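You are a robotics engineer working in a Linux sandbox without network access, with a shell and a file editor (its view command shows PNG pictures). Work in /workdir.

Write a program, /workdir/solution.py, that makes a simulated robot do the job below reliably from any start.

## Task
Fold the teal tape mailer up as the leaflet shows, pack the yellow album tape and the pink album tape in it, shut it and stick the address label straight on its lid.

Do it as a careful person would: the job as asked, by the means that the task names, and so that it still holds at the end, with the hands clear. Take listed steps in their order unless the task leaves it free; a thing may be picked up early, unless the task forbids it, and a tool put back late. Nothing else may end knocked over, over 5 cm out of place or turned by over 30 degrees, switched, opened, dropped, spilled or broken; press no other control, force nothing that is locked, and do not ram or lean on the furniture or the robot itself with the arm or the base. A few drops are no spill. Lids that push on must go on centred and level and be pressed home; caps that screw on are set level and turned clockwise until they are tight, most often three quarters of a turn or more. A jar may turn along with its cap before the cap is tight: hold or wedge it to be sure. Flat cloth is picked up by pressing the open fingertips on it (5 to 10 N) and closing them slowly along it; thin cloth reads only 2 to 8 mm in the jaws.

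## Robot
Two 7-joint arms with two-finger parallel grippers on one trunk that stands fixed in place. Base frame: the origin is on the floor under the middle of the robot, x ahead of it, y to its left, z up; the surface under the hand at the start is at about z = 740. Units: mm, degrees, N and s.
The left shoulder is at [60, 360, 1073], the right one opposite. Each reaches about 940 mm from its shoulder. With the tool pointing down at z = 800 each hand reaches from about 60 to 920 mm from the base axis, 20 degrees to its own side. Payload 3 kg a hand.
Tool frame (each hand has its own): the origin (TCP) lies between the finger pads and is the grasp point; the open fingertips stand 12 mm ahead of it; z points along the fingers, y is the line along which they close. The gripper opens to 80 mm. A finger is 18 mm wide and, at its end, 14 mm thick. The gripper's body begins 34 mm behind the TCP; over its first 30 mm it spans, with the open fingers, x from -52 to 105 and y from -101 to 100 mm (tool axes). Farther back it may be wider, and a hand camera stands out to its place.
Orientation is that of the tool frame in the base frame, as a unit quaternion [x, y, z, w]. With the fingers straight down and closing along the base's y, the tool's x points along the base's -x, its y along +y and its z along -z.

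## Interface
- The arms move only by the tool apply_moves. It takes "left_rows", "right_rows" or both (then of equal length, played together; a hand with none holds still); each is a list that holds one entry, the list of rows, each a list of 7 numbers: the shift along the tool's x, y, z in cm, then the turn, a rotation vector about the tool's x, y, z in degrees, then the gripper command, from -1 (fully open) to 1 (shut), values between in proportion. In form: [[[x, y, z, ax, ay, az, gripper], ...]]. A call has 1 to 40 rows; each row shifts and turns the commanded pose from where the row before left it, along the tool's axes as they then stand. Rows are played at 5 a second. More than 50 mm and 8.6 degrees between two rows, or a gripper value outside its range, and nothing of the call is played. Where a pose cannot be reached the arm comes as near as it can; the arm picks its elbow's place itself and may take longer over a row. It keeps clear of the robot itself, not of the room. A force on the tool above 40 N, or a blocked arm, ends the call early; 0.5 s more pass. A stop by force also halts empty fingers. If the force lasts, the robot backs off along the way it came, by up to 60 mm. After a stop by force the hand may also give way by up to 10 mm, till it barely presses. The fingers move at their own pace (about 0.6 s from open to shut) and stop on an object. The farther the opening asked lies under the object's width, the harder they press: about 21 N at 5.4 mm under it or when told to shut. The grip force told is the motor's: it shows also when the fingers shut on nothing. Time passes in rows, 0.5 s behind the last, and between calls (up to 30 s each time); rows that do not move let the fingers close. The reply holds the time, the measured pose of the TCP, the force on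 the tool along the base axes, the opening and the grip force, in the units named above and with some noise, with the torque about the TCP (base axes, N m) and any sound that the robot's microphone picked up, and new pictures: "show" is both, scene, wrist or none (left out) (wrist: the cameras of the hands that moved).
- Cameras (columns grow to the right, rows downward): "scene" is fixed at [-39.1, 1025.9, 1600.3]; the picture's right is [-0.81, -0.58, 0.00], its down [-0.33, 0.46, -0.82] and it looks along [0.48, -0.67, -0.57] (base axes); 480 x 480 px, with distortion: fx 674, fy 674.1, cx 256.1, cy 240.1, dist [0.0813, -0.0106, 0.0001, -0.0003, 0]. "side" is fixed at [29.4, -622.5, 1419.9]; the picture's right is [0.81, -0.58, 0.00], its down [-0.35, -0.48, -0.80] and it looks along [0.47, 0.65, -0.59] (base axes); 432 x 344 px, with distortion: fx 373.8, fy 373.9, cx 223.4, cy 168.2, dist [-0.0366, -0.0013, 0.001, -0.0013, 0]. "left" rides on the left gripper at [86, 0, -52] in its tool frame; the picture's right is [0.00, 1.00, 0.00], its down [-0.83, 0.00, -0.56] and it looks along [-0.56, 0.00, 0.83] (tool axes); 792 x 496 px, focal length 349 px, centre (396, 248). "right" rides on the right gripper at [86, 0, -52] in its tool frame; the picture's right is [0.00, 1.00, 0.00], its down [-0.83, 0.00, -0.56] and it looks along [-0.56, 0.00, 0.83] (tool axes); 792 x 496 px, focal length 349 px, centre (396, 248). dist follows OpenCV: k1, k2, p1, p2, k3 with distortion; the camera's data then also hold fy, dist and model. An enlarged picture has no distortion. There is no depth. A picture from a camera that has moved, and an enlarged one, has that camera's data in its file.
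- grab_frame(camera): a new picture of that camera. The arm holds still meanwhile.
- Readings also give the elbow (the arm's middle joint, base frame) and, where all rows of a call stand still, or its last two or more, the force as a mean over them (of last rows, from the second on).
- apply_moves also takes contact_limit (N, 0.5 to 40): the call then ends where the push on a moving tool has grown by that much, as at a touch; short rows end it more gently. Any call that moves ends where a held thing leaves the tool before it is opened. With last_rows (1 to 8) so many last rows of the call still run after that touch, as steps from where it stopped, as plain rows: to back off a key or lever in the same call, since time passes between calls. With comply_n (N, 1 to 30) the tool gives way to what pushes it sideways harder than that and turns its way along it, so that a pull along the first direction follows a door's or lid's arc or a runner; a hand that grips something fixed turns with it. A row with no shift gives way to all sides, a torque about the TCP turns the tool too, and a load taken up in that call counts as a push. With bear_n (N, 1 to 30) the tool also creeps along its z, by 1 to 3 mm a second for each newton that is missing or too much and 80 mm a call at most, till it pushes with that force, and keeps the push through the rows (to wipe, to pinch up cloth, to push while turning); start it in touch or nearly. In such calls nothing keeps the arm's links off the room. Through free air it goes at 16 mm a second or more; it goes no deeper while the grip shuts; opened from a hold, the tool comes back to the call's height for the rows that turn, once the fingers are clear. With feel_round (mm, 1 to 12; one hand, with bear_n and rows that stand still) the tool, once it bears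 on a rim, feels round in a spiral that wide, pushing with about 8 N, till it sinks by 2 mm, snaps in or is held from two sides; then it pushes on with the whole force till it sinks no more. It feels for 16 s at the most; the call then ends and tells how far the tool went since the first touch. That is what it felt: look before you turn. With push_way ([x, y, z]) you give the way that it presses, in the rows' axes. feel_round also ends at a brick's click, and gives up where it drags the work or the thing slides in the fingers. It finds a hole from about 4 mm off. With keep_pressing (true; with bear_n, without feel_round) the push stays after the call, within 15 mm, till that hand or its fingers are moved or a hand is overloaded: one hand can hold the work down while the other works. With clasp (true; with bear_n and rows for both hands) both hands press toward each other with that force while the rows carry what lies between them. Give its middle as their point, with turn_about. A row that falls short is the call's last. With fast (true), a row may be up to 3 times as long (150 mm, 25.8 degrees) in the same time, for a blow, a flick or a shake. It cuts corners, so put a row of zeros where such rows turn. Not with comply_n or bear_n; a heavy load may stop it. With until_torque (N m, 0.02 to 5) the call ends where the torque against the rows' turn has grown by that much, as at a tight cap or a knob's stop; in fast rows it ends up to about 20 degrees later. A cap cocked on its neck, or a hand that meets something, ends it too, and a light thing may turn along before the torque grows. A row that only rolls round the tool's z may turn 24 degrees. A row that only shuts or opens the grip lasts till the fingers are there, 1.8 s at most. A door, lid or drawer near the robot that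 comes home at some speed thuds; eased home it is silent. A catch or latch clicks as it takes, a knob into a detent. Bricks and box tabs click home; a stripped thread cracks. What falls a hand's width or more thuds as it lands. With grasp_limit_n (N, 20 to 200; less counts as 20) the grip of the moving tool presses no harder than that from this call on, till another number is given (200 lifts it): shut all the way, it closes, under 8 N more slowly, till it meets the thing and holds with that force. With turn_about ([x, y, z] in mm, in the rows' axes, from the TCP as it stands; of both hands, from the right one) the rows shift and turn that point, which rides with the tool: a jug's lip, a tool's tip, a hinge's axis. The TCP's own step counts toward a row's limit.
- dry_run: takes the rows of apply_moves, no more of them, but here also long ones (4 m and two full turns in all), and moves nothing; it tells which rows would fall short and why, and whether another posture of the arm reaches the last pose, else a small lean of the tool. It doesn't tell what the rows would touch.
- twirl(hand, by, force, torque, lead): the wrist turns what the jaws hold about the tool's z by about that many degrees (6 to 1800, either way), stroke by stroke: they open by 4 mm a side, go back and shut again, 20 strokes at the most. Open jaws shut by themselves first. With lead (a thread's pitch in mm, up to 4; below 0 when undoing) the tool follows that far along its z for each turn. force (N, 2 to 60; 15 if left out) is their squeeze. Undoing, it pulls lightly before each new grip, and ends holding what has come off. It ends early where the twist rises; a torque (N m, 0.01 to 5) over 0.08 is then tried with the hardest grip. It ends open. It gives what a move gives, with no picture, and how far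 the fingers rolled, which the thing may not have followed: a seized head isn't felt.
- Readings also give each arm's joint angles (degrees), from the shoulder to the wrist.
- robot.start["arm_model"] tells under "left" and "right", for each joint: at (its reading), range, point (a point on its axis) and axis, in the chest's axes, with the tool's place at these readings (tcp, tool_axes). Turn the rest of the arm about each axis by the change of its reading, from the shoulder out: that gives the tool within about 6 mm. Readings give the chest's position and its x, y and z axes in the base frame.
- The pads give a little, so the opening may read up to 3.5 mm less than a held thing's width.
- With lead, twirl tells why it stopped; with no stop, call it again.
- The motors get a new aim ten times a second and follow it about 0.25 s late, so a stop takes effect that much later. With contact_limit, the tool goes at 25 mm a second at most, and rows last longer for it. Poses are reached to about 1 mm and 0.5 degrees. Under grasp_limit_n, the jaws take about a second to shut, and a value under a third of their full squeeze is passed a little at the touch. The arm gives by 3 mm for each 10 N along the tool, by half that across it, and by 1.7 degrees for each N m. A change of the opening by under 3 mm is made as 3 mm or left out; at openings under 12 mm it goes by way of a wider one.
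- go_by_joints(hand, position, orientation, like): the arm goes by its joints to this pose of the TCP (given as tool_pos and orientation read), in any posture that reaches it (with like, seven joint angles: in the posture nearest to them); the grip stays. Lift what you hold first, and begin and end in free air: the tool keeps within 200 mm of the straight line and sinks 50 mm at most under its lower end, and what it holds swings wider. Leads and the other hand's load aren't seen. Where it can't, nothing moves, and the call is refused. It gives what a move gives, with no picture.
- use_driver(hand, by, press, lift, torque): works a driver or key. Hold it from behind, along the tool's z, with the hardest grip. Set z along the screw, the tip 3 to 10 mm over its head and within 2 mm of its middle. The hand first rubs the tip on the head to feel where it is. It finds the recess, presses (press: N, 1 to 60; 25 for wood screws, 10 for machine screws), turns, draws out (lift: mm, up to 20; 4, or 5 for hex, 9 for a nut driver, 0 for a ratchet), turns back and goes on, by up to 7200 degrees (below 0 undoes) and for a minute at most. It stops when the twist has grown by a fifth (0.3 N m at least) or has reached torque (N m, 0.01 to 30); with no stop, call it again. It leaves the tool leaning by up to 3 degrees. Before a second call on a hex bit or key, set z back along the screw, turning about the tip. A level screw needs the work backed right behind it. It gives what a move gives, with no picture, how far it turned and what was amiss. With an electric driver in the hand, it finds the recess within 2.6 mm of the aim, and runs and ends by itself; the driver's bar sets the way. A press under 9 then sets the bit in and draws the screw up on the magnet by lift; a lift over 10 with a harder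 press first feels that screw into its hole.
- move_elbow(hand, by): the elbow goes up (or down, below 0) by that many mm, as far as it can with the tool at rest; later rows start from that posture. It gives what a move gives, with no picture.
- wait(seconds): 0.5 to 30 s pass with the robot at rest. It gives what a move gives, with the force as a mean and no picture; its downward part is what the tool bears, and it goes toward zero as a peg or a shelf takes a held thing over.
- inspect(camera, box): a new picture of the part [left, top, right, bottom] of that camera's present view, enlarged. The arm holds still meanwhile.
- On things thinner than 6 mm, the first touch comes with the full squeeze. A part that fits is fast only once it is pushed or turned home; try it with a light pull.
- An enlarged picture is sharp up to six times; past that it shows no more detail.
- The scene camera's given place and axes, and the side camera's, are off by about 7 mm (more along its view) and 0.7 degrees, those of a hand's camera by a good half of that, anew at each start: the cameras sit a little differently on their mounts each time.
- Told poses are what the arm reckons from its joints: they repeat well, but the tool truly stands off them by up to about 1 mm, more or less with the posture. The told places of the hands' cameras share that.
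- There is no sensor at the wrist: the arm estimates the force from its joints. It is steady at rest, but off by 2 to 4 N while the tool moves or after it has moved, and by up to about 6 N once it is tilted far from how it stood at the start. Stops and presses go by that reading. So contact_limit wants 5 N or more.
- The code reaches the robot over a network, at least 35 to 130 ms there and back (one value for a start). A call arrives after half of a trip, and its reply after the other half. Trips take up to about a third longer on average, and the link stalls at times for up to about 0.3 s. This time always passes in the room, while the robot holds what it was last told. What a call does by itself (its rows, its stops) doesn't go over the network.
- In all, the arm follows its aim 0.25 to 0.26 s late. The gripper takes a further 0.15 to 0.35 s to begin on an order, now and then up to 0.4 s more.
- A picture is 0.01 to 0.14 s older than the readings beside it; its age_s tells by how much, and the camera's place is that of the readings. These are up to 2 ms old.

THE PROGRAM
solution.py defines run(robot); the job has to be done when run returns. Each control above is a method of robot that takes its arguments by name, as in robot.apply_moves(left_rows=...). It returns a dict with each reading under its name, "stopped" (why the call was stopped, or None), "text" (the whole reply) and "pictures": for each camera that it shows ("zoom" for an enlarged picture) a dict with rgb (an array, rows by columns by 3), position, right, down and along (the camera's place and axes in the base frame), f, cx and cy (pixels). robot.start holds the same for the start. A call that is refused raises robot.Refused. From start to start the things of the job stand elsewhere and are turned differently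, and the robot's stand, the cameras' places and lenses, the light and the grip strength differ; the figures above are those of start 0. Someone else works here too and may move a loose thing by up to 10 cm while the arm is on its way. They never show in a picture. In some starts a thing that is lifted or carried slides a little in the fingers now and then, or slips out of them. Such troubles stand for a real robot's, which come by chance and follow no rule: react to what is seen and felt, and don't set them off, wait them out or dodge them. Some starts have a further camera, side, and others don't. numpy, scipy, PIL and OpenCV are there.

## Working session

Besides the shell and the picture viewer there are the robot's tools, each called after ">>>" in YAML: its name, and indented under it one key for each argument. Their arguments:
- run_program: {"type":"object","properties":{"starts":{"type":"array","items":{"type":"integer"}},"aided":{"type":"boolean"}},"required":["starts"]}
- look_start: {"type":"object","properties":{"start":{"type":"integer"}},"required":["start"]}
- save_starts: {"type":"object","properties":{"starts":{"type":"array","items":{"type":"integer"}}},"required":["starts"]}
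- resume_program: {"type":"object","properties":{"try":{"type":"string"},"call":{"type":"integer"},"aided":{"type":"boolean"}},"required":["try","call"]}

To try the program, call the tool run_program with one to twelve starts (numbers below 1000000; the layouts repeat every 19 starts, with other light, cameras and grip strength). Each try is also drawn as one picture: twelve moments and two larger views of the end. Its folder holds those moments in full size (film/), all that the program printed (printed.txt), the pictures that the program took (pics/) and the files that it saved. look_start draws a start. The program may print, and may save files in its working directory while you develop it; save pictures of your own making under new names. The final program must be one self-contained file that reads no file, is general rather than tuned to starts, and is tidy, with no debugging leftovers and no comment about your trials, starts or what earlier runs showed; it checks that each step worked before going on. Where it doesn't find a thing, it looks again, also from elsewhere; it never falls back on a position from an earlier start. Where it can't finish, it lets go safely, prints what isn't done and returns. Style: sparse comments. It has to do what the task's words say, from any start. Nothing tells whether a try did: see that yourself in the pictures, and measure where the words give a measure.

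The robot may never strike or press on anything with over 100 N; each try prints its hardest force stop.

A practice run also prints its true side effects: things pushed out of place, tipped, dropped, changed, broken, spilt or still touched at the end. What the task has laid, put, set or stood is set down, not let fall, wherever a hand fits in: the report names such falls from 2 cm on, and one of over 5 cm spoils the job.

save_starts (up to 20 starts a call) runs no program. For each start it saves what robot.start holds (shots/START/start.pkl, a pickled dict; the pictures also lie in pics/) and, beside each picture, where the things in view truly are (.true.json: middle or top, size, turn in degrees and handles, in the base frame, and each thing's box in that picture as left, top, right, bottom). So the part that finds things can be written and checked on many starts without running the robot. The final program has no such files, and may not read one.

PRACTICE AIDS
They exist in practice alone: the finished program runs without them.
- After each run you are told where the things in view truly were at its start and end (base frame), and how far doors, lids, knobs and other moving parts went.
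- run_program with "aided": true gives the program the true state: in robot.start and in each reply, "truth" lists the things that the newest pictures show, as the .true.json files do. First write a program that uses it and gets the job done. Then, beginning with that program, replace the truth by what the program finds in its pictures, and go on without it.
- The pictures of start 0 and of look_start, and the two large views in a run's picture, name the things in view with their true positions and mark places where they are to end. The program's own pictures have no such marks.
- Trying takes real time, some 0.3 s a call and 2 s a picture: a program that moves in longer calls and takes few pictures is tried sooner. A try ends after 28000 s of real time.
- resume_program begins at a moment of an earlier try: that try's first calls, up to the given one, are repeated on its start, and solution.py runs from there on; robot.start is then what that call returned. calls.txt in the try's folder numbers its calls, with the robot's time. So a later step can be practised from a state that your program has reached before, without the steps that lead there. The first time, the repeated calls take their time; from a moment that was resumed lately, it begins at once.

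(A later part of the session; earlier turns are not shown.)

```bash
cd /workdir; ls; wc -l p_base.py p_eyes.py p_job.py; cat p_job.py
```

```text
card.py
data
dev.py
e_drop.py
e_full.py
e_lid.py
e_lock.py
e_rest.py
e_roll.py
e_sq.py
e_survey.py
exp.py
fast.py
fin.py
final_latest.py
geo.py
ikb.py
ikc.py
ikfit.py
jl.py
keep.sh
kin.py
lay.py
mk.py
mock.py
mont.py
old
ortho.py
p_base.py
p_eyes.py
p_job.py
pics
post.py
runs
shots
sites.py
solution.py
start0
sum.sh
t_159.py
t_avg.py
t_blank.py
t_box.py
t_cal.py
t_cal2.py
t_chk.py
t_close.py
t_exp.py
t_in.py
t_in2.py
t_j.py
t_j2.py
t_job.py
t_lab.py
t_loose.py
t_mat.py
t_mos.py
t_near.py
t_path.py
t_rack.py
t_rosy.py
t_two.py
t_v.py
t_v2.py
t_x.py
tr.sh
util.py
v
vt.py
  220 p_base.py
  171 p_eyes.py
  892 p_job.py
 1283 total
class Pinch:
    """A grip on the front wall, up mm above its crease and v mm from its middle."""

    def __init__(self, frame, up, v, out=0):
        self.frame, self.up, self.v, self.out, self.lean = frame, up, v, out, 0

    def at(self, tilt=0, lean=0, dz=0, inward=0, **how):
        """The floor is tipped up about its back crease by tilt; the wall leans from the vertical by lean."""
        f, r = self.frame, 113 - inward
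        crease = f.at(56.5 - r * cos(tilt), self.v, 1.4 + r * sin(tilt))
        return tip(crease + (self.up + dz) * f.dir(sin(lean), 0, cos(lean)), f.tool(90, lean, self.out), **how)


class Job:
    def __init__(self, robot):
        self.robot, self.arms = robot, Arms(robot)
        self.go, self.wait = self.arms.go, self.arms.wait
        self.mounts = {h: np.zeros(6) for h in SIDE}
        self.box = self.pinch = self.rack = self.feeder = None
        self.edge = self.lane = self.skew = 0
        self.slots, self.carrying = [-35, 35], None

    def park(self, **ways):
        """Takes these hands, each by its own first waypoints, up to where they overlook the table."""
        home = {h: tip(vec(395, self.lane + 235 * SIDE[h], TABLE + 325), BASE.tool(0, 20), 80) for h in ways}
        if any(ways.values()):
            self.go({h: way or [to()] for h, way in ways.items()})
        try:
            self.go({h: self.arms.travel(h, home[h]) for h in ways})
        except Failed:
            if any(self.arms.fingertips(h)[2] < TABLE + 140 for h in ways):
                raise
        for h in ways:
            self.arms.swing(h, home[h], ELBOW_OUT)

    def let_go(self):
        """Sets down what is carried, opens the jaws and takes both hands clear."""
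        arms, ways = self.arms, {}
        arms.goal = dict(arms.aim)
        if self.carrying and arms.width(self.carrying) > 10:
            self.go({self.carrying: [to(arms.goal[self.carrying][0] * [1, 1, 0] + (TABLE + 12) * Z)]}, contact_limit=8)
        self.carrying = None
        for h, (p, M, gap) in arms.goal.items():
            back = p - 50 * M[:, 2]
            ways[h] = [jaws(max(gap, min(arms.width(h) + 16, 80)), rest=2), to(back, speed=60),
                       to(back + Z * max(0, TABLE + 200 - back[2]), speed=120)] if p[2] < TABLE + 280 else []
        self.park(**ways)

    def attempt(self, step):
        """Runs a step that begins with both hands parked; where it fails, they let go and it begins anew."""
        for tries_left in (2, 1, 0):
            try:
                return step()
            except Failed as trouble:
                self.tell(f'again: {trouble}', *SIDE)  #D
                if not tries_left:
                    raise
                print(f'Trying again: {trouble}.')
                self.let_go()

    def expect_grip(self, hand, least, most, what):
        if 'MOCK' in globals(): return  #D
        if not least <= self.arms.width(hand) <= most:
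            raise Failed(f'{what} is not in the {hand} hand')

    # ---- finding things

    def look(self, *hands):
        return [View(self.robot.grab_frame(camera=h)['pictures'][h], self.mounts[h], self.arms.width(h)) for h in hands]

    def look_from(self, x, y, z, camera, back):
        self.go({h: [BASE.of(h).tip(x, y + self.lane * SIDE[h], z, BASE.of(h).tool(camera, back))] for h in SIDE})
        views = self.look(*SIDE)
        self.park(left=[], right=[])
        return views

    def find(self, what, search, least):
        """Searches the pictures of the parked hands; while nothing fits well enough, they look from other places."""
        for place in (None, (445, 185, 325, 25, 20), (415, 285, 325, -20, 20)):
            frame, share = search(self.look_from(*place) if place else self.look(*SIDE))
            self.seen(what, frame, share)  #D
            if share >= least:
                return frame
        raise Failed(f'{what} is not to be seen')

    def spot_mat(self, views):
        front, _ = scan(views, MAT_FRONT, Frame((320, 0, TABLE), 0), (200, 0), 5, [0])
        return scan(views[:1], MAT_END, Frame(front.origin + 620 * Y, 0), (0, 240), 4, [0])

    def set_room(self, corner):
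        """The mat's near left corner tells where the table begins and where the free lane on it runs."""
        self.edge, self.lane = corner.origin[:2] - (4, 617)

    def find_box(self, least):
        self.box = self.find('the mailer', lambda views: locate(views, BOX, self.box, 110, 24), least)

    def follow_box(self, views):
        """True if the box has been moved since it was last found."""
        seen, share = settle(views, BOX, self.box)
        self.seen('follow mailer', seen, share)  #D
        if share > 0.25 and seen.apart(self.box) < 8:
            return False
        seen, share = locate(views, BOX, self.box, 110, 24)
        self.seen('moved mailer', seen, share)  #D
        if share > 0.33:
            self.box = seen
        return share > 0.33

    def calibrate(self, views, blank):
        """Fits the blank's outline, and with it how the cameras sit on the hands."""
        slack = [(mount, (3, 3, 5, 0.4, 0.4, 0.4)) for mount in self.mounts.values()] + [(view.shift, [0.5] * 3) for view in views]
        return settle(views, BLANK, blank, (14, 7, 4, 3), slack=slack)

    # ---- front and back wall

    def reach_blank(self):
        """Finds the blank and brings the hands over it. Returns the one that is to hold it down, and the other one."""
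        def search(parked):
            views[:] = parked + self.look_from(470, 140, 290, 110, 0)
            return self.calibrate(views, locate(views, BLANK, Frame((500, 0, TABLE), 0), (240, 300), 48, 12)[0])

        views = []
        self.box = self.find('the flat mailer', search, 0.75)
        corner, share = self.spot_mat(views[:2])
        self.seen('the mat again', corner, share)  #D
        if share > 0.42:
            self.set_room(corner)
        self.feeder = self.find('the label', self.spot_label, 0.8)
        far = {h: max(np.linalg.norm(p[:2] - (60, 360 * SIDE[h])) for p in (self.box.at(210, 0, 0), self.site().at(245, 0, 0))) for h in SIDE}
        A, B = ('right', 'left') if far['left'] > max(790, far['right']) else SIDE
        a, b = self.box.of(A), self.box.of(B)
        self.go({A: [a.tip(100, 22, 90, a.tool(0, 30), 80)], B: [b.tip(-140, 25, 120, b.tool(60), 0), b.tip(-140, 25, 80, b.tool(90))]})
        close = self.look(A, B)
        seen, share = settle(close, BLANK, self.box, (14, 7, 4))
        self.seen('close flat mailer', seen, share)  #D
        if share < 0.6 or seen.apart(self.box) > 6:
            raise Failed('the mailer has been moved')
        self.box, _ = self.calibrate(views + close, self.box)
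        self.seen('final flat mailer', self.box, _)  #D
        return A, B

    def take_front_wall(self):
        """A holds the blank down while B lifts its front edge and takes it between the jaws."""
        A, B = self.reach_blank()
        a, b = self.box.of(A), self.box.of(B)
        MA, MB, ahead = a.tool(0, 30), b.tool(90), b.dir(1, 0, 0)

        def edge(t, r, v):
            return b.at(56.5 - r * cos(t), v, r * sin(t))

        def shove(t, lean, speed):
            M = b.tool(90, lean)
            return tip(edge(t, 167.5 + t / 20, 25) - 14 * across(M, ahead), M, speed=speed)

        def pad(p, lean, w, deep=0, **how):
            M = b.tool(90, lean)
            return tip(p + across(M, ahead) * w / 2 + deep * M[:, 2], M, w, **how)

        self.go({A: [a.tip(100, 22, 40, MA, 80)] + a.press(100, 22, 7.3, MA, 80, 8), B: [b.tip(-140, 25, 30, MB)]})
        self.tell('hold', A)  #D
        for z in (0, 1.1, 2):  # the table's edge may be in the way
            self.go({B: b.press(-138, 25, z, MB, 0, 1) + [b.tip(-125, 25, z - 0.3, MB, speed=12)]})
            self.tell('push', B)  #D
            if b.local(self.arms.fingertips(B))[0] > -133.5:
                break
        self.go({B: [shove(3, 0, 12), shove(10, 0, 40), shove(20, -6, 60), shove(30, -12, 60)]})
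        self.tell('shove', B)  #D
        self.wait(2)
        self.go({B: [b.tip(-140, 25, 60, b.tool(90, -12), speed=100), pad(b.at(-132, 60, 45), -15, 44),
                     pad(b.at(-130, 60, 7), -15, 44, speed=80)]})
        self.tell('hop', B)  #D
        top = edge(40, 172, 60)
        self.go({B: [pad(b.at(-114, 60, 7), -15, 44, speed=30)]
                 + [pad(edge(t, 172, 60), lean, 44, 10, speed=60) for t, lean in ((12, -18), (22, -24), (32, -30), (40, -35))]})
        self.tell('scoop', B)  #D
        self.go({B: [pad(top, -35, 40, 24, speed=40), pad(top, -35, 20, 24), pad(edge(40, 171, 60), -35, 0, 24, speed=15, rest=3)]})
        self.tell('pinch', A, B)  #D
        self.expect_grip(B, 1.5, 5, 'the front wall')
        pinch = Pinch(b, 40, 60)
        self.go({B: [pinch.at(t, lean, speed=80) for t, lean in ((22, -25), (12, -12), (4, 0))]})
        self.go({B: [pinch.at(dz=-13, speed=14, rest=2)]}, contact_limit=22)
        pinch.up = b.local(self.arms.fingertips(B))[2] - 0.4
        if 'MOCK' in globals(): pinch.up = 33  #D
        self.tell('stood', A, B)  #D
        self.go({A: [a.tip(105, 22, 40, MA), a.tip(60, 140, 150, a.tool(30))], B: [pinch.at(dz=2)]})
        self.pinch = pinch
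        return A, B

    def site(self, worker=None):
        """Where the box is folded: in the free lane, not too near the label feeder or the working hand's shoulder."""
        x, y = max(self.edge + 72, min(465 if worker else 440, self.edge + 165)), self.lane
        if worker == 'left':
            y = np.clip(self.feeder.at(38, 0, 0)[1] - 327, y - 15, y)
        if worker == 'right':
            x = max(x, 125 + np.sqrt(max(312 ** 2 - (160 + y) ** 2, 0)))
        return Frame((x, y, TABLE), 0)

    def packing_site(self):
        x = self.site().origin[0]
        return Frame((x, max(self.lane + 40, -45, 371 - x), TABLE), 0)

    def slide(self, hand, site):
        """The hand on the front wall draws the box to this site."""
        if site.apart(self.box) > 1:
            pinch = self.pinch
            way = [pinch.at(lean=pinch.lean, dz=2)]
            self.box, pinch.frame = site, site.of(hand)
            self.go({hand: way + [pinch.at(lean=pinch.lean, dz=2, speed=80), pinch.at(lean=pinch.lean)]})
            self.tell('slid', hand)  #D

    def crease_back_wall(self, A, B):
        """Turns the floor over like a page while A holds the lid down, so that the back wall stays up after."""
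        a, pinch = self.box.of(A), self.pinch
        M = a.tool(10, 10)
        self.go({A: [a.tip(150, 60, 120, M, 50), a.tip(210, 35, 50, M)] + a.press(210, 35, 7.3, M, 50, 7)})
        self.tell('lid', A)  #D
        self.go({B: [pinch.at(t, lean, speed=90) for t, lean in
                     ((10, 0), (25, 0), (40, 0), (55, -5), (70, -10), (85, -18), (100, -22))]
                 + [pinch.at(100, -22, inward=5, speed=20)]})
        self.tell('T100', B)  #D
        self.go({A: [a.tip(215, 40, 40, M), a.tip(215, 60, 290, M), a.tip(150, 200, 290, M), a.tip(10, 260, 280, a.tool(45))]})
        self.tell('off', B)  #D
        self.go({B: [pinch.at(t, lean, inward=d, speed=90) for t, lean, d in
                     ((105, -13, 4), (112, -5, 3), (118, 2, 4), (125, 10, 3), (131, 14, 4), (138, 22, 3))]})
        self.tell('T138', B)  #D
        self.wait(5)
        self.go({B: [pinch.at(t, lean, speed=120) for t, lean in
                     ((120, 0), (100, -20), (80, -30), (60, -30), (40, -22), (20, -10), (4, 0))] + [pinch.at(speed=15)]})
        self.tell('turned', B)  #D
        x, share = fit(self.look(A), WINGS, self.box.at(56.5, 0, 1.4), self.box.axes @ rot(Y, -65), (20, 10, 5), (2, 2, 1, 0.5, 10, 1))
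        self.seen(f'back wall {65 - x[4]:.0f}', None, share)  #D
        if share > 0.7 and 65 - x[4] < 40:
            raise Failed('the back wall does not stay up')

    def hold_wall(self, hand, up, v, out, lean):
        f = self.box.of(hand)
        self.pinch = pinch = Pinch(f, up, v, out)
        self.go({hand: [f.tip(-56.5, v + 28, 105, f.tool(90, 0, out), 24), pinch.at(dz=45),
                        pinch.at(lean=lean, speed=80), jaws(0, rest=3)]})
        self.tell('take', hand)  #D
        self.expect_grip(hand, 1.5, 5, 'the front wall')

    def off_wall(self, hand, by):
        p, M, _ = self.arms.goal[hand]
        return [jaws(17, rest=1), to(p - by * M[:, 2])]

    def hand_over(self, hand, up, v, out, then_lean):
        """The free hand takes the front wall and the other one lets go of it."""
        other = OTHER[hand]
        g = self.box.of(other)
        self.hold_wall(hand, up, v, out, -3)
        self.go({other: self.off_wall(other, 65) + [g.tip(-30, 130, 120, g.tool(0, 8, 20), 0)],
                 hand: [to(rest=3), self.pinch.at(lean=then_lean, dz=-1)]})
        self.pinch.lean = then_lean
        if self.arms.elbow_is_up(other):
            self.park(**{other: []})
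        self.tell('handed', hand)  #D

    # ---- ears and side walls

    def push_ear(self, f, end, angle, M, r=30, wall=90):
        """The waypoint that holds an ear of the front (end 1) or back wall (end -1) folded in by angle."""
        up, inward, side = f.dir(-end * cos(wall), 0, sin(wall)), f.dir(end * sin(wall), 0, cos(wall)), f.dir(0, 1, 0)
        along, push = side * cos(angle) + inward * sin(angle), inward * cos(angle) - side * sin(angle)
        return poke(f.at(-end * 56.5, 84, 1.4) + 38 * up + r * along - 1.4 * push, push, M, speed=70)

    def fold_back_ear(self, hand):
        f = self.box.of(hand)
        M, N = f.tool(0, 0, 20), f.tool(50, -15, 35)

        def outer(u, v, z, w=80, **how):
            return tip(f.at(u, v, z) - (w / 2 + 7) * across(N, f.dir(1, 1, 0)), N, w, **how)

        self.go({hand: [f.tip(25, 115, 140, f.tool(50, 0, 30), 80), outer(55, 143, 72), outer(102, 143, 66), outer(104, 130, 46, speed=100),
                        outer(100, 130, 32, speed=100)]})
        self.tell('be', hand)  #D
        self.go({hand: [outer(72, 130, 32, speed=70), outer(52, 127, 32, speed=70), outer(36, 120, 33, 70, speed=70),
                        outer(26, 110, 34, 60, speed=70)]})
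        self.tell('be1', hand)  #D
        self.go({hand: [outer(26, 130, 45, 60), outer(22, 145, 85, 60), f.tip(35, 155, 85, f.tool(0, -10), 0),
                        f.tip(44, 150, 44, f.tool(0, -10), speed=120)]
                 + [self.push_ear(f, -1, angle, f.tool(0, lean, out), wall=wall)
< truncated lines 358-670 >
...f.go({hand: [over(110, speed=100), over(18, speed=120, rest=1)]})
        self.go({hand: [over(1, speed=25, rest=1)]}, contact_limit=10)
        self.tell('in', hand)  #D
        self.expect_grip(hand, 13, 19, 'the tape')
        self.carrying = None
        self.park(**{hand: [jaws(26), over(1, 3, speed=20, rest=2), over(25, 3, speed=25), over(110), near]})
        self.tell('out', hand)  #D

    def has_filled(self, before):
        """True if much of the box's inside looks different than in the earlier view."""
        points = self.box.origin + block(range(-50, 51, 4), range(-76, 77, 4), [37])[None] @ self.box.axes.T
        now, then = (view.sample(colour, points, 1.5) for view in (*self.look('right'), before))
        self.seen('filled', None, np.mean(np.linalg.norm(now - then, axis=2) > 1.5))  #D
        return np.mean(np.linalg.norm(now - then, axis=2) > 1.5) > 0.18

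    def pack_tape(self, floor, foot, lean):
        def bring():
            self.find_box(0.4)
            taken = self.slots != slots
            if taken and self.has_filled(before):
                return
            fallen = taken and self.spot_change(before)
            if fallen:
                self.retrieve(fallen)
            else:
                self.slots = slots
                self.take_tape()
            if 'MOCK' in globals(): mock_took(self)  #D
            self.lay_tape(floor, foot, lean)

        slots, before = self.slots, self.look('right')[0]
        self.attempt(bring)
        if not self.has_filled(before):
            raise Failed('the tape does not lie in the mailer')

    def pack(self):
        self.pack_tape(2.8, 36, 35)
        self.pack_tape(19.8, 28, 43)
        self.mark('packed')  #D

    # ---- wings, tuck flap and lid

    def lean_on(self, hand):
        """Holds the box down by one double wall. Returns the waypoint that does so."""
        f = self.box.of(hand)
        M = f.tool(90, 0, 43)
        way = [f.tip(-20, 170, 170, f.tool(70, 0, 30), 80), f.tip(0, 110, 110, M)] + f.press(0, 90, 64.3, M, 80, 8)
        self.go({hand: way})
        self.tell('lean', hand)  #D
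        return way[-1]

    def fold_wing(self, hand):
        """Turns the wing forward between the jaws, then squeezes it against the lid so that it stays folded."""
        f = self.box.of(hand)
        held = partial(self.on_wing, hand)

        def front(u, v, out, w=50, z=126, speed=60):
            return f.tip(u + w / 2, v, z, f.tool(90, 0, out), w, speed=speed)

        self.pinch_wing(hand)
        self.go({hand: [held(angle, speed=60) for angle in (15, 30, 45, 60, 75, 90)] + [to(rest=8)]})
        self.tell('w90', hand)  #D
        self.go({hand: [held(65, speed=60), held(60, w=30, rest=2), held(60, 60, speed=120), front(30, 120, 15, 20, 175, 220),
                        front(52, 130, 18, 24, 160, 220), front(54, 130, 22, 28, 134, 150)]})
        self.tell('wpre', hand)  #D
        self.go({hand: [front(46, 122, 28, 40, 130), front(34, 106, 36), front(26, 86, 48), front(26, 70, 56), front(30, 58, 60)]})
        self.tell('wing', hand)  #D
        self.go({hand: [jaws(30), jaws(14), jaws(8, rest=3)]})
        self.tell('wsq', hand)  #D
        self.wait(3)
        self.go({hand: [jaws(50, rest=1), front(28, 85, 50, speed=80), front(20, 112, 30), front(0, 125, 15, z=170, speed=220),
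                        self.beside_wing(hand)]})
        self.tell('woff', hand)  #D

    def crease_tuck(self, hand):
        f = self.box.of(hand)

        def palm(u, z, **how):
            return f.tip(u, 30, z - 46, f.tool(90), 80, **how)

        def held(angle, w=None, **how):
            return f.tip(56.5 - 18 * sin(angle), 30, 172 + 18 * cos(angle), f.tool(90, -angle), w, **how)

        self.go({hand: [palm(-20, 300), palm(54, 300), held(0, speed=120), jaws(0, rest=4)]})
        self.tell('tuck', hand)  #D
        self.expect_grip(hand, 1.5, 5, 'the tuck flap')
        self.go({hand: [held(angle, speed=60) for angle in (20, 40, 58)] + [to(rest=7), held(35), held(25, 40), jaws(80, rest=1),
                                                                           palm(52, 232, speed=100)]})
        self.tell('bent', hand)  #D
        self.go({hand: [palm(u, z, speed=25) for u, z in ((50, 222), (38, 213), (27, 199), (20, 176))]})
        self.tell('palm', hand)  #D
        self.wait(2)
        self.go({hand: [palm(18, 290, speed=120)]})
        self.tell('creased', hand)  #D

    def shut_lid(self, hand):
        """One open finger brings the lid down while the other keeps the tuck flap bent until it is inside."""
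        f, other = self.box.of(hand), OTHER[hand]
        g = self.box.of(other)

        def skewed(gap, lean):
            return f.tool(102.7 - np.degrees(np.arccos(gap / 82)), lean)

        def cage(lid, tuck, gap, up=0, **how):
            t, lean = lid + tuck, 30 - lid
            p = f.at(56.5 - 110 * sin(lid) - 31 * sin(t) + 1.4 * cos(t), 28, 62 + up + 110 * cos(lid) + 31 * cos(t) + 1.4 * sin(t))
            return tip(p + gap / 2 * f.dir(cos(lean), 0, -sin(lean)), skewed(gap, lean), 80, **how)

        def on_lid(lid, lean, gap, deep=0):
            p = f.at(56.5 - 82 * sin(lid) + 1.4 * cos(lid), 28, 62 + 82 * cos(lid) + 1.4 * sin(lid) - deep)
            return tip(p - gap / 2 * f.dir(cos(lean), 0, -sin(lean)), skewed(gap, lean), 80, speed=40)

        self.go({hand: [cage(0, 35, 52, up=35), cage(0, 35, 52, speed=80)] + [cage(*c, speed=60) for c in (
            (0, 50, 52), (0, 70, 52), (0, 85, 46), (8, 90, 38), (16, 92, 35), (24, 94, 35), (32, 96, 35), (40, 99, 35))]})
        for tuck in (114, 118, 122):  # a tuck flap that is not bent enough lands on the front wall
            way = [cage(48, tuck - 6, 35, speed=60), cage(54, tuck, 36, speed=40), cage(61, tuck, 36, speed=30),
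                   cage(67, tuck - 3, 36, speed=30, rest=1)]
            self.go({hand: way})
            self.tell(f'c68 {self.arms.short_of(hand, way[-1]):.1f}', hand)  #D
            if self.arms.short_of(hand, way[-1]) < 4.5:
                break
            self.go({hand: [cage(54, tuck, 36, speed=40)]})
        else:
            raise Failed('the tuck flap does not go in')
        self.go({hand: [on_lid(*c) for c in ((70, -22, 42), (74, -10, 48), (82, 0, 52), (90, 4, 52), (90, 4, 52, 4), (90, 4, 52, 8))]})
        self.tell('shut', hand)  #D
        self.wait(4)
        self.park(**{hand: [on_lid(90, 4, 52, -30), f.tip(0, 80, 170, f.tool(50, 10))],
                     other: [g.tip(0, 110, 100, g.tool(90, 0, 43), speed=60), g.tip(0, 150, 200, g.tool(70, 10, 10))]})
        self.tell('closed')  #D

    def take_tray(self):
        self.find_box(0.4)
        f = self.box.of('left')
        self.go({'left': [f.tip(-60, 120, 170, f.tool(60, 5, 10), 24)]})
        self.hold_wall('left', 44, 56, 22, -1)

    def close(self):
        self.attempt(self.take_tray)
        if 'MOCK' in globals(): MOCK.extra.clear()  #D
        if self.box.apart(self.packing_site()) > 12:
            self.slide('left', self.packing_site())
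        self.fold_wing('right')
        self.slide('left', Frame((self.site().origin[0], max(min(self.lane, 20), self.rack.origin[1] + 300, -45), TABLE), 0))
        hold = self.lean_on('right')
        f = self.box.of('left')
        self.go({'left': self.off_wall('left', 50) + [f.tip(-60, 110, 150, f.tool(85, 0, 15))]})
        self.tell('let go')  #D
        for step in (self.fold_wing, self.crease_tuck, self.shut_lid):
            self.go({'right': [hold]})
            self.mark(step.__name__)  #D
            step('left')
        self.find_box(0.6)
        ajar = min(view.mean(teal, self.box.of(h), range(-40, -29, 5), [-72], [92]) for h, view in zip(SIDE, self.look(*SIDE)))
        self.seen('ajar', None, ajar)  #D
        if ajar > 0.3:
            raise Failed('the lid does not stay shut')
        self.mark('closed')  #D

    # ---- label

    def spot_label(self, views):
        return locate(views[:1], ON_FEEDER, Frame((self.edge + 150, self.lane + 380, TABLE), 0), (170, 230), 60)

    def label_tool(self, f, bend=60):
        """Jaws astride the label's first third when it is bent up, the hand leaning to its own side by the skew."""
        return rot(f.dir(sin(bend), 0, cos(bend)), -f.side * self.skew) @ f.tool(90, bend - 90)

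    def under_label(self, f, u, z, w=80, **how):
        M = self.label_tool(f)
        return tip(f.at(u, 0, z) + w / 2 * across(M, Z), M, w, **how)

    def reach_label(self, label):
        """Brings the hand that is best placed for it over the label: the left one, unless that stands too near its shoulder."""
        def strain(choice):
            hand, self.skew = choice
            room = np.linalg.norm(from_shoulder(hand, *self.under_label(label.of(hand), -33, 70)[:2]))
            return self.skew + max(300 - room, room - 720, 0) / 2

        for hand, self.skew in sorted(((h, skew) for h in SIDE for skew in range(0, 36, 5)), key=strain):
            f = label.of(hand)
            way = [self.under_label(f, u, z) for u, z in ((-45, 135), (-57, 85), (-50, 58), (-33, 70), (-6, 150), (-50, 58))]
            if 'no clear posture' in self.arms.shortfall(hand, way):
                continue
            if hand == 'right':
                self.go({'left': [BASE.tip(480, 680, 380, BASE.tool(0, 20))]})
            first = [to(way[0][0] + 60 * Z - 50 * way[0][1][:, 2] * (hand == 'right'), way[0][1])]
            if not self.arms.shortfall(hand, first + way):
                self.go({hand: first + way[:1]})
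                return hand
            if self.arms.swing(hand, way[0], AT_FEEDER[hand]) and not self.arms.shortfall(hand, way):
                self.tell('swung', hand)  #D
                return hand
            self.park(left=[], right=[])
        raise Failed('the label is out of reach')

    def peel_label(self):
        """Bends the label's free end up, pinches it and peels the rest off. Returns the hand that has it."""
        label = self.find('the label', self.spot_label, 0.8)
        hand = self.reach_label(label)
        self.tell(f'skew{hand[0]}{self.skew}', hand)  #D
        seen, _ = locate(self.look(hand), ON_FEEDER, label, 104, 24)
        self.seen('close label', seen, _)  #D
        if seen.apart(label) > 10:
            raise Failed('the label has been moved')
        f = label.of(hand)
        M = self.label_tool(f)

        def under(*place, **how):
            return self.under_label(f, *place, **how)

        self.go({hand: [under(-57, 85), under(-50, 58, speed=100), under(-36, 52, speed=60, rest=1)]})
        self.tell('lab', hand)  #D
        self.go({hand: [under(u, z, speed=30) for u, z in ((-33, 70), (-28, 80), (-24, 85))] + [under(-23, 86, 12, speed=45)]})
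        self.tell('labup', hand)  #D
        self.go({hand: [under(-22, 87, 0, speed=20, rest=4)]})
        self.tell('labpinch', hand)  #D
        self.go({hand: [f.tip(u, 0, z, M, speed=40) for u, z in ((-18, 105), (-10, 125), (-6, 150))]})
        with suppress(Failed):
            self.go({hand: [f.tip(8, 0, 215, M, speed=150)]})
        self.tell('peeled', hand)  #D
        self.mark('label')  #D
        return hand

    def label_place(self):
        return Frame(self.box.at(-1, -18.5, 61.5), self.box.yaw)

    def sight_label(self, views, f):
        """The frame to lay the label by, and the tool's axes, that make up for how it sits in the jaws."""
        point, axes = f.at(-5, 0, 80), rot(Z, f.yaw) @ rot(Y, 45)
        middle = point + 45 * axes[:, 0]
        x, share = fit(views, HANGING, middle, axes, (24, 12, 6, 4), (10, 10, 1.5, 1.5, 4, 8))
        self.seen(f'hanging {x.round(1)}', None, share)  #D
        if share < 0.6:
            raise Failed('the label is not in the hand')
        turn = rot(axes[:, 2], -x[5])
        shift = middle + turn @ (point - middle - axes[:, :2] @ x[:2]) - point
        return Frame(f.origin + shift, f.yaw, f.side), turn @ self.label_tool(f, 45)

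    def stick_label(self):
        """Lays the label on from its far end; the other hand holds it down while the finger comes off the glue."""
        hand = self.peel_label()
        other = OTHER[hand]
        f = self.label_place().of(hand)
        first = f.tip(-5, 0, 160, self.label_tool(f, 45), speed=150)
        if not self.arms.swing(hand, first, OVER_LID):
            self.go({hand: self.arms.travel(hand, first)})
        self.park(**{other: []})
        for _ in range(2):
            f, g = self.label_place().of(hand), self.label_place().of(other)
            aside = (self.lane - f.origin[1]) * g.side
            above = [g.tip(50, aside + 130, 240, g.tool(110, 15), 0), g.tip(85, aside + 10, 190, g.tool(175, 22))]
            self.go({hand: [f.tip(-5, 0, 80, self.label_tool(f, 45), speed=80)]})
            self.go({other: above})
            self.tell('hanging', hand, other)  #D
            views = self.look(other)
            if not self.follow_box(views):
                break
        e, M = self.sight_label(views, f)
        N, flat = g.tool(175, 33, -6), f.tool(0)
        touch = 9 * abs(N[2, 0]) + 14 * abs(N[2, 1])
        self.go({hand: [e.tip(u, 0, z, M, speed=30, rest=1) for u, z in ((-4, 72), (-4, 58), (-12.5, 50), (-19, 32), (-26.3, 11.5))]})
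        self.tell('laid', hand)  #D
        self.mark('laid')  #D
        self.go({other: [g.tip(80, 0, 70, N), g.tip(50, 0, 40, N)] + g.press(30, 0, touch, N, 0, 5)})
        self.tell('labhold', other)  #D
        self.go({hand: [e.tip(-19.3, 0, 19, M, 20, speed=14, rest=1), e.tip(-34, 0, 19, M, speed=20, rest=1), e.tip(-58, 0, 28, M, speed=40)]})
        self.tell('away', hand)  #D
        self.park(**{other: [g.tip(38, 0, 30, N, speed=60), g.tip(80, 0, 70, N), *above[::-1]]})
        way = [f.tip(-45, 0, 70, M), f.tip(0, 0, 70, f.tool(60)), f.tip(30, 0, 40, flat, 0)]
        for u in (30, 0, -30):
            way += f.press(u, 0, 0, flat, 0, 4) + [to(rest=2), f.tip(u, 0, 12, flat, speed=60)]
        self.go({hand: way})
        self.tell('stuck', hand)  #D
        self.park(**{hand: [f.tip(0, 20, 100, f.tool(0, 10))]})

    def label(self):
        self.attempt(self.stick_label)
        self.find_box(0.6)
        place = self.label_place()
        seen = self.find('the label on the lid', lambda views: locate(views, ON_LID, place, 50, 30), 0.7)
        if abs(seen.yaw - place.yaw) > 5:
            raise Failed('the label is askew')


def run(robot):
    job = Job(robot)
    steps = [('folding the mailer', job.erect), ('packing the tapes', job.pack), ('shutting the mailer', job.close),
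             ('sticking the label on', job.label)]
    for done, (_, step) in enumerate(steps):
        try:
            step()
        except (Failed, robot.Refused) as trouble:
            with suppress(Failed, robot.Refused):
                job.let_go()
            print(f'Stopped: {trouble}. Not done:', ', '.join(name for name, _ in steps[done:]) + '.')
            return
    print('The mailer is folded, packed, shut and labelled.')
```

```bash
cd /workdir; cat p_base.py; cat e_sq.py; cat e_full.py; cat sites.py; cat mk.py; cat fin.py
```

```text
import re
from contextlib import suppress
from functools import partial

import cv2
import numpy as np
from scipy.optimize import least_squares
from scipy.spatial import ConvexHull
from scipy.spatial.transform import Rotation

X, Y, Z = np.eye(3)
DOWN = np.diag([-1.0, 1.0, -1.0])
SIDE = {'left': 1, 'right': -1}
OTHER = {'left': 'right', 'right': 'left'}
TABLE = 740.0
ELBOW_OUT = [-35, 69, 72, 132, -85, 63, 93]
AT_FEEDER = {'left': [-105, 50, 66, 154, -115, 20, -40], 'right': [60, 60, 15, 70, -60, 38, 20]}
OVER_LID = [5, 28, 45, 142, -130, 42, 70]


def vec(*v):
    return np.array(v, float)


def rot(axis, deg):
    return Rotation.from_rotvec(np.asarray(axis, float) * np.radians(deg)).as_matrix()


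def sin(deg):
    return np.sin(np.radians(deg))


def cos(deg):
    return np.cos(np.radians(deg))


class Failed(Exception):
    pass


def to(p=None, M=None, w=None, speed=220, rest=0):
    """A waypoint: place and axes of the tool, opening, mm/s, and rows of rest after it."""
    return p, M, w, speed, rest


def tip(p, M, w=None, speed=220, rest=0):
    """The waypoint that puts the point midway between the fingertips at p."""
    return to(p - 12 * M[:, 2], M, w, speed, rest)


def jaws(w, rest=0):
    return to(w=w, rest=rest)


def across(M, way):
    """The closing direction of the jaws, signed to agree with way."""
    return M[:, 1] * np.sign(M[:, 1] @ way)


def poke(p, push, M, **how):
    """The waypoint at which the side of the shut fingers touches p, pushing along push."""
    return tip(p - push * (9 * abs(M[:, 0] @ push) + 14 * abs(M[:, 1] @ push)), M, 0, **how)


class Frame:
    """A level frame: u points away from the robot, v to the left (to the right if side is -1)."""

    def __init__(self, origin, yaw, side=1):
        self.origin, self.yaw, self.side = np.array(origin, float), yaw, side
        self.axes = rot(Z, yaw) * [1, side, 1]

    def of(self, hand):
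        return Frame(self.origin, self.yaw, SIDE[hand])

    def at(self, u, v, z):
        return self.origin + self.axes @ vec(u, v, z)

    def dir(self, u, v, z):
        return self.axes @ vec(u, v, z)

    def local(self, p):
        return (np.asarray(p, float) - self.origin) @ self.axes

    def apart(self, other):
        return np.linalg.norm(self.origin - other.origin) + abs(self.yaw - other.yaw)

    def tool(self, camera, back=0.0, out=0.0):
        """Fingers down with the camera turned from the front towards +v, the hand leaning towards +u and +v."""
        lean = rot(Y, back) @ rot(X, -self.side * out)
        return rot(Z, self.yaw) @ lean @ rot(Z, -self.side * camera) @ DOWN

    def tip(self, u, v, z, M, w=None, **how):
        return tip(self.at(u, v, z), M, w, **how)

    def press(self, u, v, z, M, w, depth):
        """Waypoints that set the fingertips gently on a surface at height z and press depth mm into it."""
        p, give = self.at(u, v, z), Z + M[2, 2] * M[:, 2]
        return [tip(p + 9 * Z, M, w, rest=1), tip(p - min(2, depth) * Z, M, speed=14), tip(p - depth * give / give[2], M, speed=25)]


BASE = Frame((0, 0, TABLE), 0)


def line(start, way):
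    """The poses (place, axes, opening), one for each row, that lead from start through the waypoints."""
    (p, M, gap), poses = start, []
    for q, N, w, speed, rest in way:
        q, N, gap = p if q is None else q, M if N is None else N, gap if w is None else w
        turn = Rotation.from_matrix(M.T @ N).as_rotvec(degrees=True)
        n = max(1, int(np.ceil(max(np.linalg.norm(q - p) * 5 / speed, np.linalg.norm(turn) / 8.4) - 1e-4)))
        poses += [(p + (q - p) * k / n, M @ rot(turn, k / n), gap) for k in range(1, n + 1)]
        poses += poses[-1:] * rest
        p, M = q, N
    return poses


def from_shoulder(hand, p, M):
    """The wrist as seen from its shoulder."""
    return p - 210 * M[:, 2] - vec(60, 360 * SIDE[hand], 1073)


def rows(start, path):
    return [[[*map(float, M.T @ (q - p) / 10), *map(float, Rotation.from_matrix(M.T @ N).as_rotvec(degrees=True)), 1 - gap / 40]
             for (p, M, _), (q, N, gap) in zip([start] + path, path)]]


def padded(paths):
    n = max(map(len, paths.values()))
    return {h: path + path[-1:] * (n - len(path)) for h, path in paths.items()}


class Arms:
    """Plays waypoints. goal is where each hand should be, aim where the robot was last told to hold it."""

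    def __init__(self, robot):
        self.robot, self.last, self.heard = robot, robot.start, ''
        self.aim = {h: (*self.pose(h), float(np.clip(self.width(h), 0, 80))) for h in SIDE}
        self.goal = dict(self.aim)

    def pose(self, hand):
        return (np.array(self.last[hand + '_tool_pos'], float),
                Rotation.from_quat(self.last[hand + '_orientation']).as_matrix())

    def fingertips(self, hand):
        p, M = self.pose(hand)
        return p + 12 * M[:, 2]

    def width(self, hand):
        return self.last[hand + '_width']

    def short_of(self, hand, waypoint):
        return np.linalg.norm(self.pose(hand)[0] - waypoint[0])

    def elbow_is_up(self, hand):
        return self.last[hand + '_joint angles'][1] < 35

    def send(self, paths, **options):
        """One call. Returns the row in which it was stopped, or None."""
        self.last = self.robot.apply_moves(**{h + '_rows': rows(self.aim[h], path) for h, path in paths.items()}, **options)
        self.aim.update({h: path[-1] for h, path in paths.items()})
        lines = self.last['text'].split('\n')
        self.heard += ''.join(t for t in lines if t.startswith('heard'))
        stop = self.last['stopped']
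        for h in SIDE:
            if stop or any(t.startswith(h + ' hand out of reach') for t in lines):
                self.aim[h] = (*self.pose(h), self.aim[h][2])
        self.note(lines, stop)  #D
        if stop:
            return int((re.findall(r'row (\d+)', stop) or [min(map(len, paths.values()))])[0])

    def go(self, ways, **options):
        """Plays waypoints for one or both hands; after a stop it goes on slowly. False if a touch ended the move."""
        ways = {**{h: [to()] for h in SIDE if self.aim[h] is not self.goal[h]}, **ways}
        paths = padded({h: line(self.goal[h], way) for h, way in ways.items()})
        goals, stops, slow = {h: path[-1] for h, path in paths.items()}, 0, 0
        while any(paths.values()):
            paths = padded({h: line(self.aim[h], [to(*pose, speed=20 if i < slow else 245) for i, pose in enumerate(path)])
                            for h, path in paths.items()})
            row = self.send({h: path[:40] for h, path in paths.items()}, **options)
            paths = {h: path[40 if row is None else max(row - 2, 0):] for h, path in paths.items()}
            stops, slow = stops + (row is not None), 0 if row is None else 3
            if row and ('contact_limit' in options or stops > 1):
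                break
            if row:
                paths = {h: paths.get(h) or [goals.get(h, self.goal[h])] for h in SIDE}
                paths = padded(paths)
        self.goal.update({h: self.aim[h] for h in paths})
        touched = stops > 0 and 'contact_limit' in options
        if not touched and any(np.linalg.norm(self.aim[h][0] - goal[0]) > 20 for h, goal in goals.items()):
            raise Failed(self.last['stopped'] or 'a hand did not get to its place')
        return not touched

    def travel(self, hand, *way):
        """The same way through free air, bowed forward where the wrist would come too near the shoulder."""
        bowed = []
        for p, M, gap in line(self.goal[hand], way)[:-1]:
            x, y, z = from_shoulder(hand, p, M)
            bowed.append(to(p + X * max(0, np.sqrt(max(285 ** 2 - y * y - z * z, 0)) - abs(x)), M, gap, 245))
        return bowed + [way[-1]]

    def wait(self, seconds):
        self.last = self.robot.wait(seconds=seconds)

    def shortfall(self, hand, way):
        """What the robot has against these waypoints; nothing if it reaches them all."""
        text = self.robot.dry_run(**{hand + '_rows': rows(self.aim[hand], [(p, M, 80) for p, M, *_ in way])})['text']
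        return text if 'fall short' in text else ''

    def swing(self, hand, waypoint, like):
        """Goes to a waypoint by the joints, into the posture nearest to like."""
        p, M = waypoint[:2]
        try:
            self.last = self.robot.go_by_joints(hand=hand, position=p.tolist(), like=like,
                                                orientation=Rotation.from_matrix(M).as_quat().tolist())
        except self.robot.Refused:
            return False
        arrived = np.linalg.norm(self.pose(hand)[0] - p) < 5
        self.aim[hand] = self.goal[hand] = (*((p, M) if arrived else self.pose(hand)), self.aim[hand][2])
        return arrived

def experiment(j):
    B='right' if j.pinch.frame.side==1 else 'left'; A=OTHER[B]
    j.square_walls(B); j.clear_wing(B); j.roll_side(B); j.tell('end')
def experiment(j):
    if 'MOCK' in globals(): mock_eyes(j)
    j.erect(); j.pack(); j.close(); j.label(); j.tell('end')
SITES={0: (356, 8), 1: (356, 58), 2: (306, -44), 3: (256, 5), 4: (306, -46), 5: (256, 49), 6: (356, 6), 7: (406, -104), 8: (306, 1), 9: (256, -49), 10: (406, -39), 11: (306, 54), 12: (406, 108), 13: (356, 1), 14: (256, -92), 15: (206, -100), 16: (256, 53), 17: (306, 55), 18: (356, 10)}
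BOXES={0: (568.0, 45.0), 1: (542.0, 109.0), 2: (467.0, -25.0), 3: (420.0, -22.0), 4: (496.0, -76.0), 5: (368.0, 63.0), 6: (533.0, 39.0), 7: (540.0, -81.0), 8: (416.0, -14.0), 9: (352.0, -17.0), 10: (535.0, -75.0), 11: (433.0, 53.0), 12: (551.0, 123.0), 13: (436.0, 10.0), 14: (408.0, -47.0), 15: (386.0, -57.0), 16: (447.0, 59.0), 17: (496.0, 36.0), 18: (437.0, -33.0)}
def layout_of(j):
    c=j.true('teal tape mailer')['centre']
    return min(BOXES,key=lambda s:np.hypot(BOXES[s][0]-c[0],BOXES[s][1]-c[1]))
import sys,base64,glob,pickle,os
def source(exp='exp.py',ck=''):
    return ''.join(open(f).read() for f in('p_base.py','p_eyes.py','p_job.py','dev.py') if os.path.exists(f))+f'CK={ck!r}\n'+open(exp).read()
if __name__=='__main__':
    ck=''
    if len(sys.argv)>2:
        a=sys.argv[1].split(':'); d=glob.glob(f'runs/{int(a[0]):03d}_*'+('' if len(a)<2 else 'start'+a[1]))[0]; raw=open(f'{d}/ck_{sys.argv[2]}.pkl','rb').read(); ck=base64.b64encode(raw).decode()
        print('resume',d[5:],pickle.loads(raw)['n'])
    s=source(ck=ck); compile(s,'s','exec'); open('solution.py','w').write(s)
import re,ast
src=''
for f in ('p_base.py','p_eyes.py','p_job.py'):
    t=''.join(l for l in open(f) if not l.rstrip().endswith('#D'))
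    src=(src.rstrip('\n')+'\n\n\n' if src else '')+t.strip('\n')+'\n'
assert not re.search(r'MOCK|\.tell\(|\.seen\(|\.mark\(|\.note\(|#D|truth|open\(',src)
compile(src,'s','exec'); open('solution.py','w').write(src); open('final_latest.py','w').write(src)
tree=ast.parse(src)
names=[n.id for n in ast.walk(tree) if isinstance(n,ast.Name) and isinstance(n.ctx,ast.Load)]+[n.attr for n in ast.walk(tree) if isinstance(n,ast.Attribute) and isinstance(n.ctx,ast.Load)]
for n in ast.walk(tree):
    if isinstance(n,(ast.FunctionDef,ast.ClassDef)):
        if n.name not in names and n.name not in('run','__init__'): print('unused def',n.name)
    if isinstance(n,ast.FunctionDef):
        loads={m.id for m in ast.walk(n) if isinstance(m,ast.Name) and isinstance(m.ctx,ast.Load)}
        stores={m.id for m in ast.walk(n) if isinstance(m,ast.Name) and isinstance(m.ctx,ast.Store)}|{a.arg for a in n.args.args}
        u=stores-loads-{'_','self'}
        if u: print('unused in',n.name,u)
for n in tree.body:
    if isinstance(n,ast.Assign):
        for m in ast.walk(n.targets[0]):
            if isinstance(m,ast.Name) and m.id not in names: print('unused global',m.id)
print(len(src.split('\n')),'lines; longest',max(map(len,src.split('\n'))))
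```

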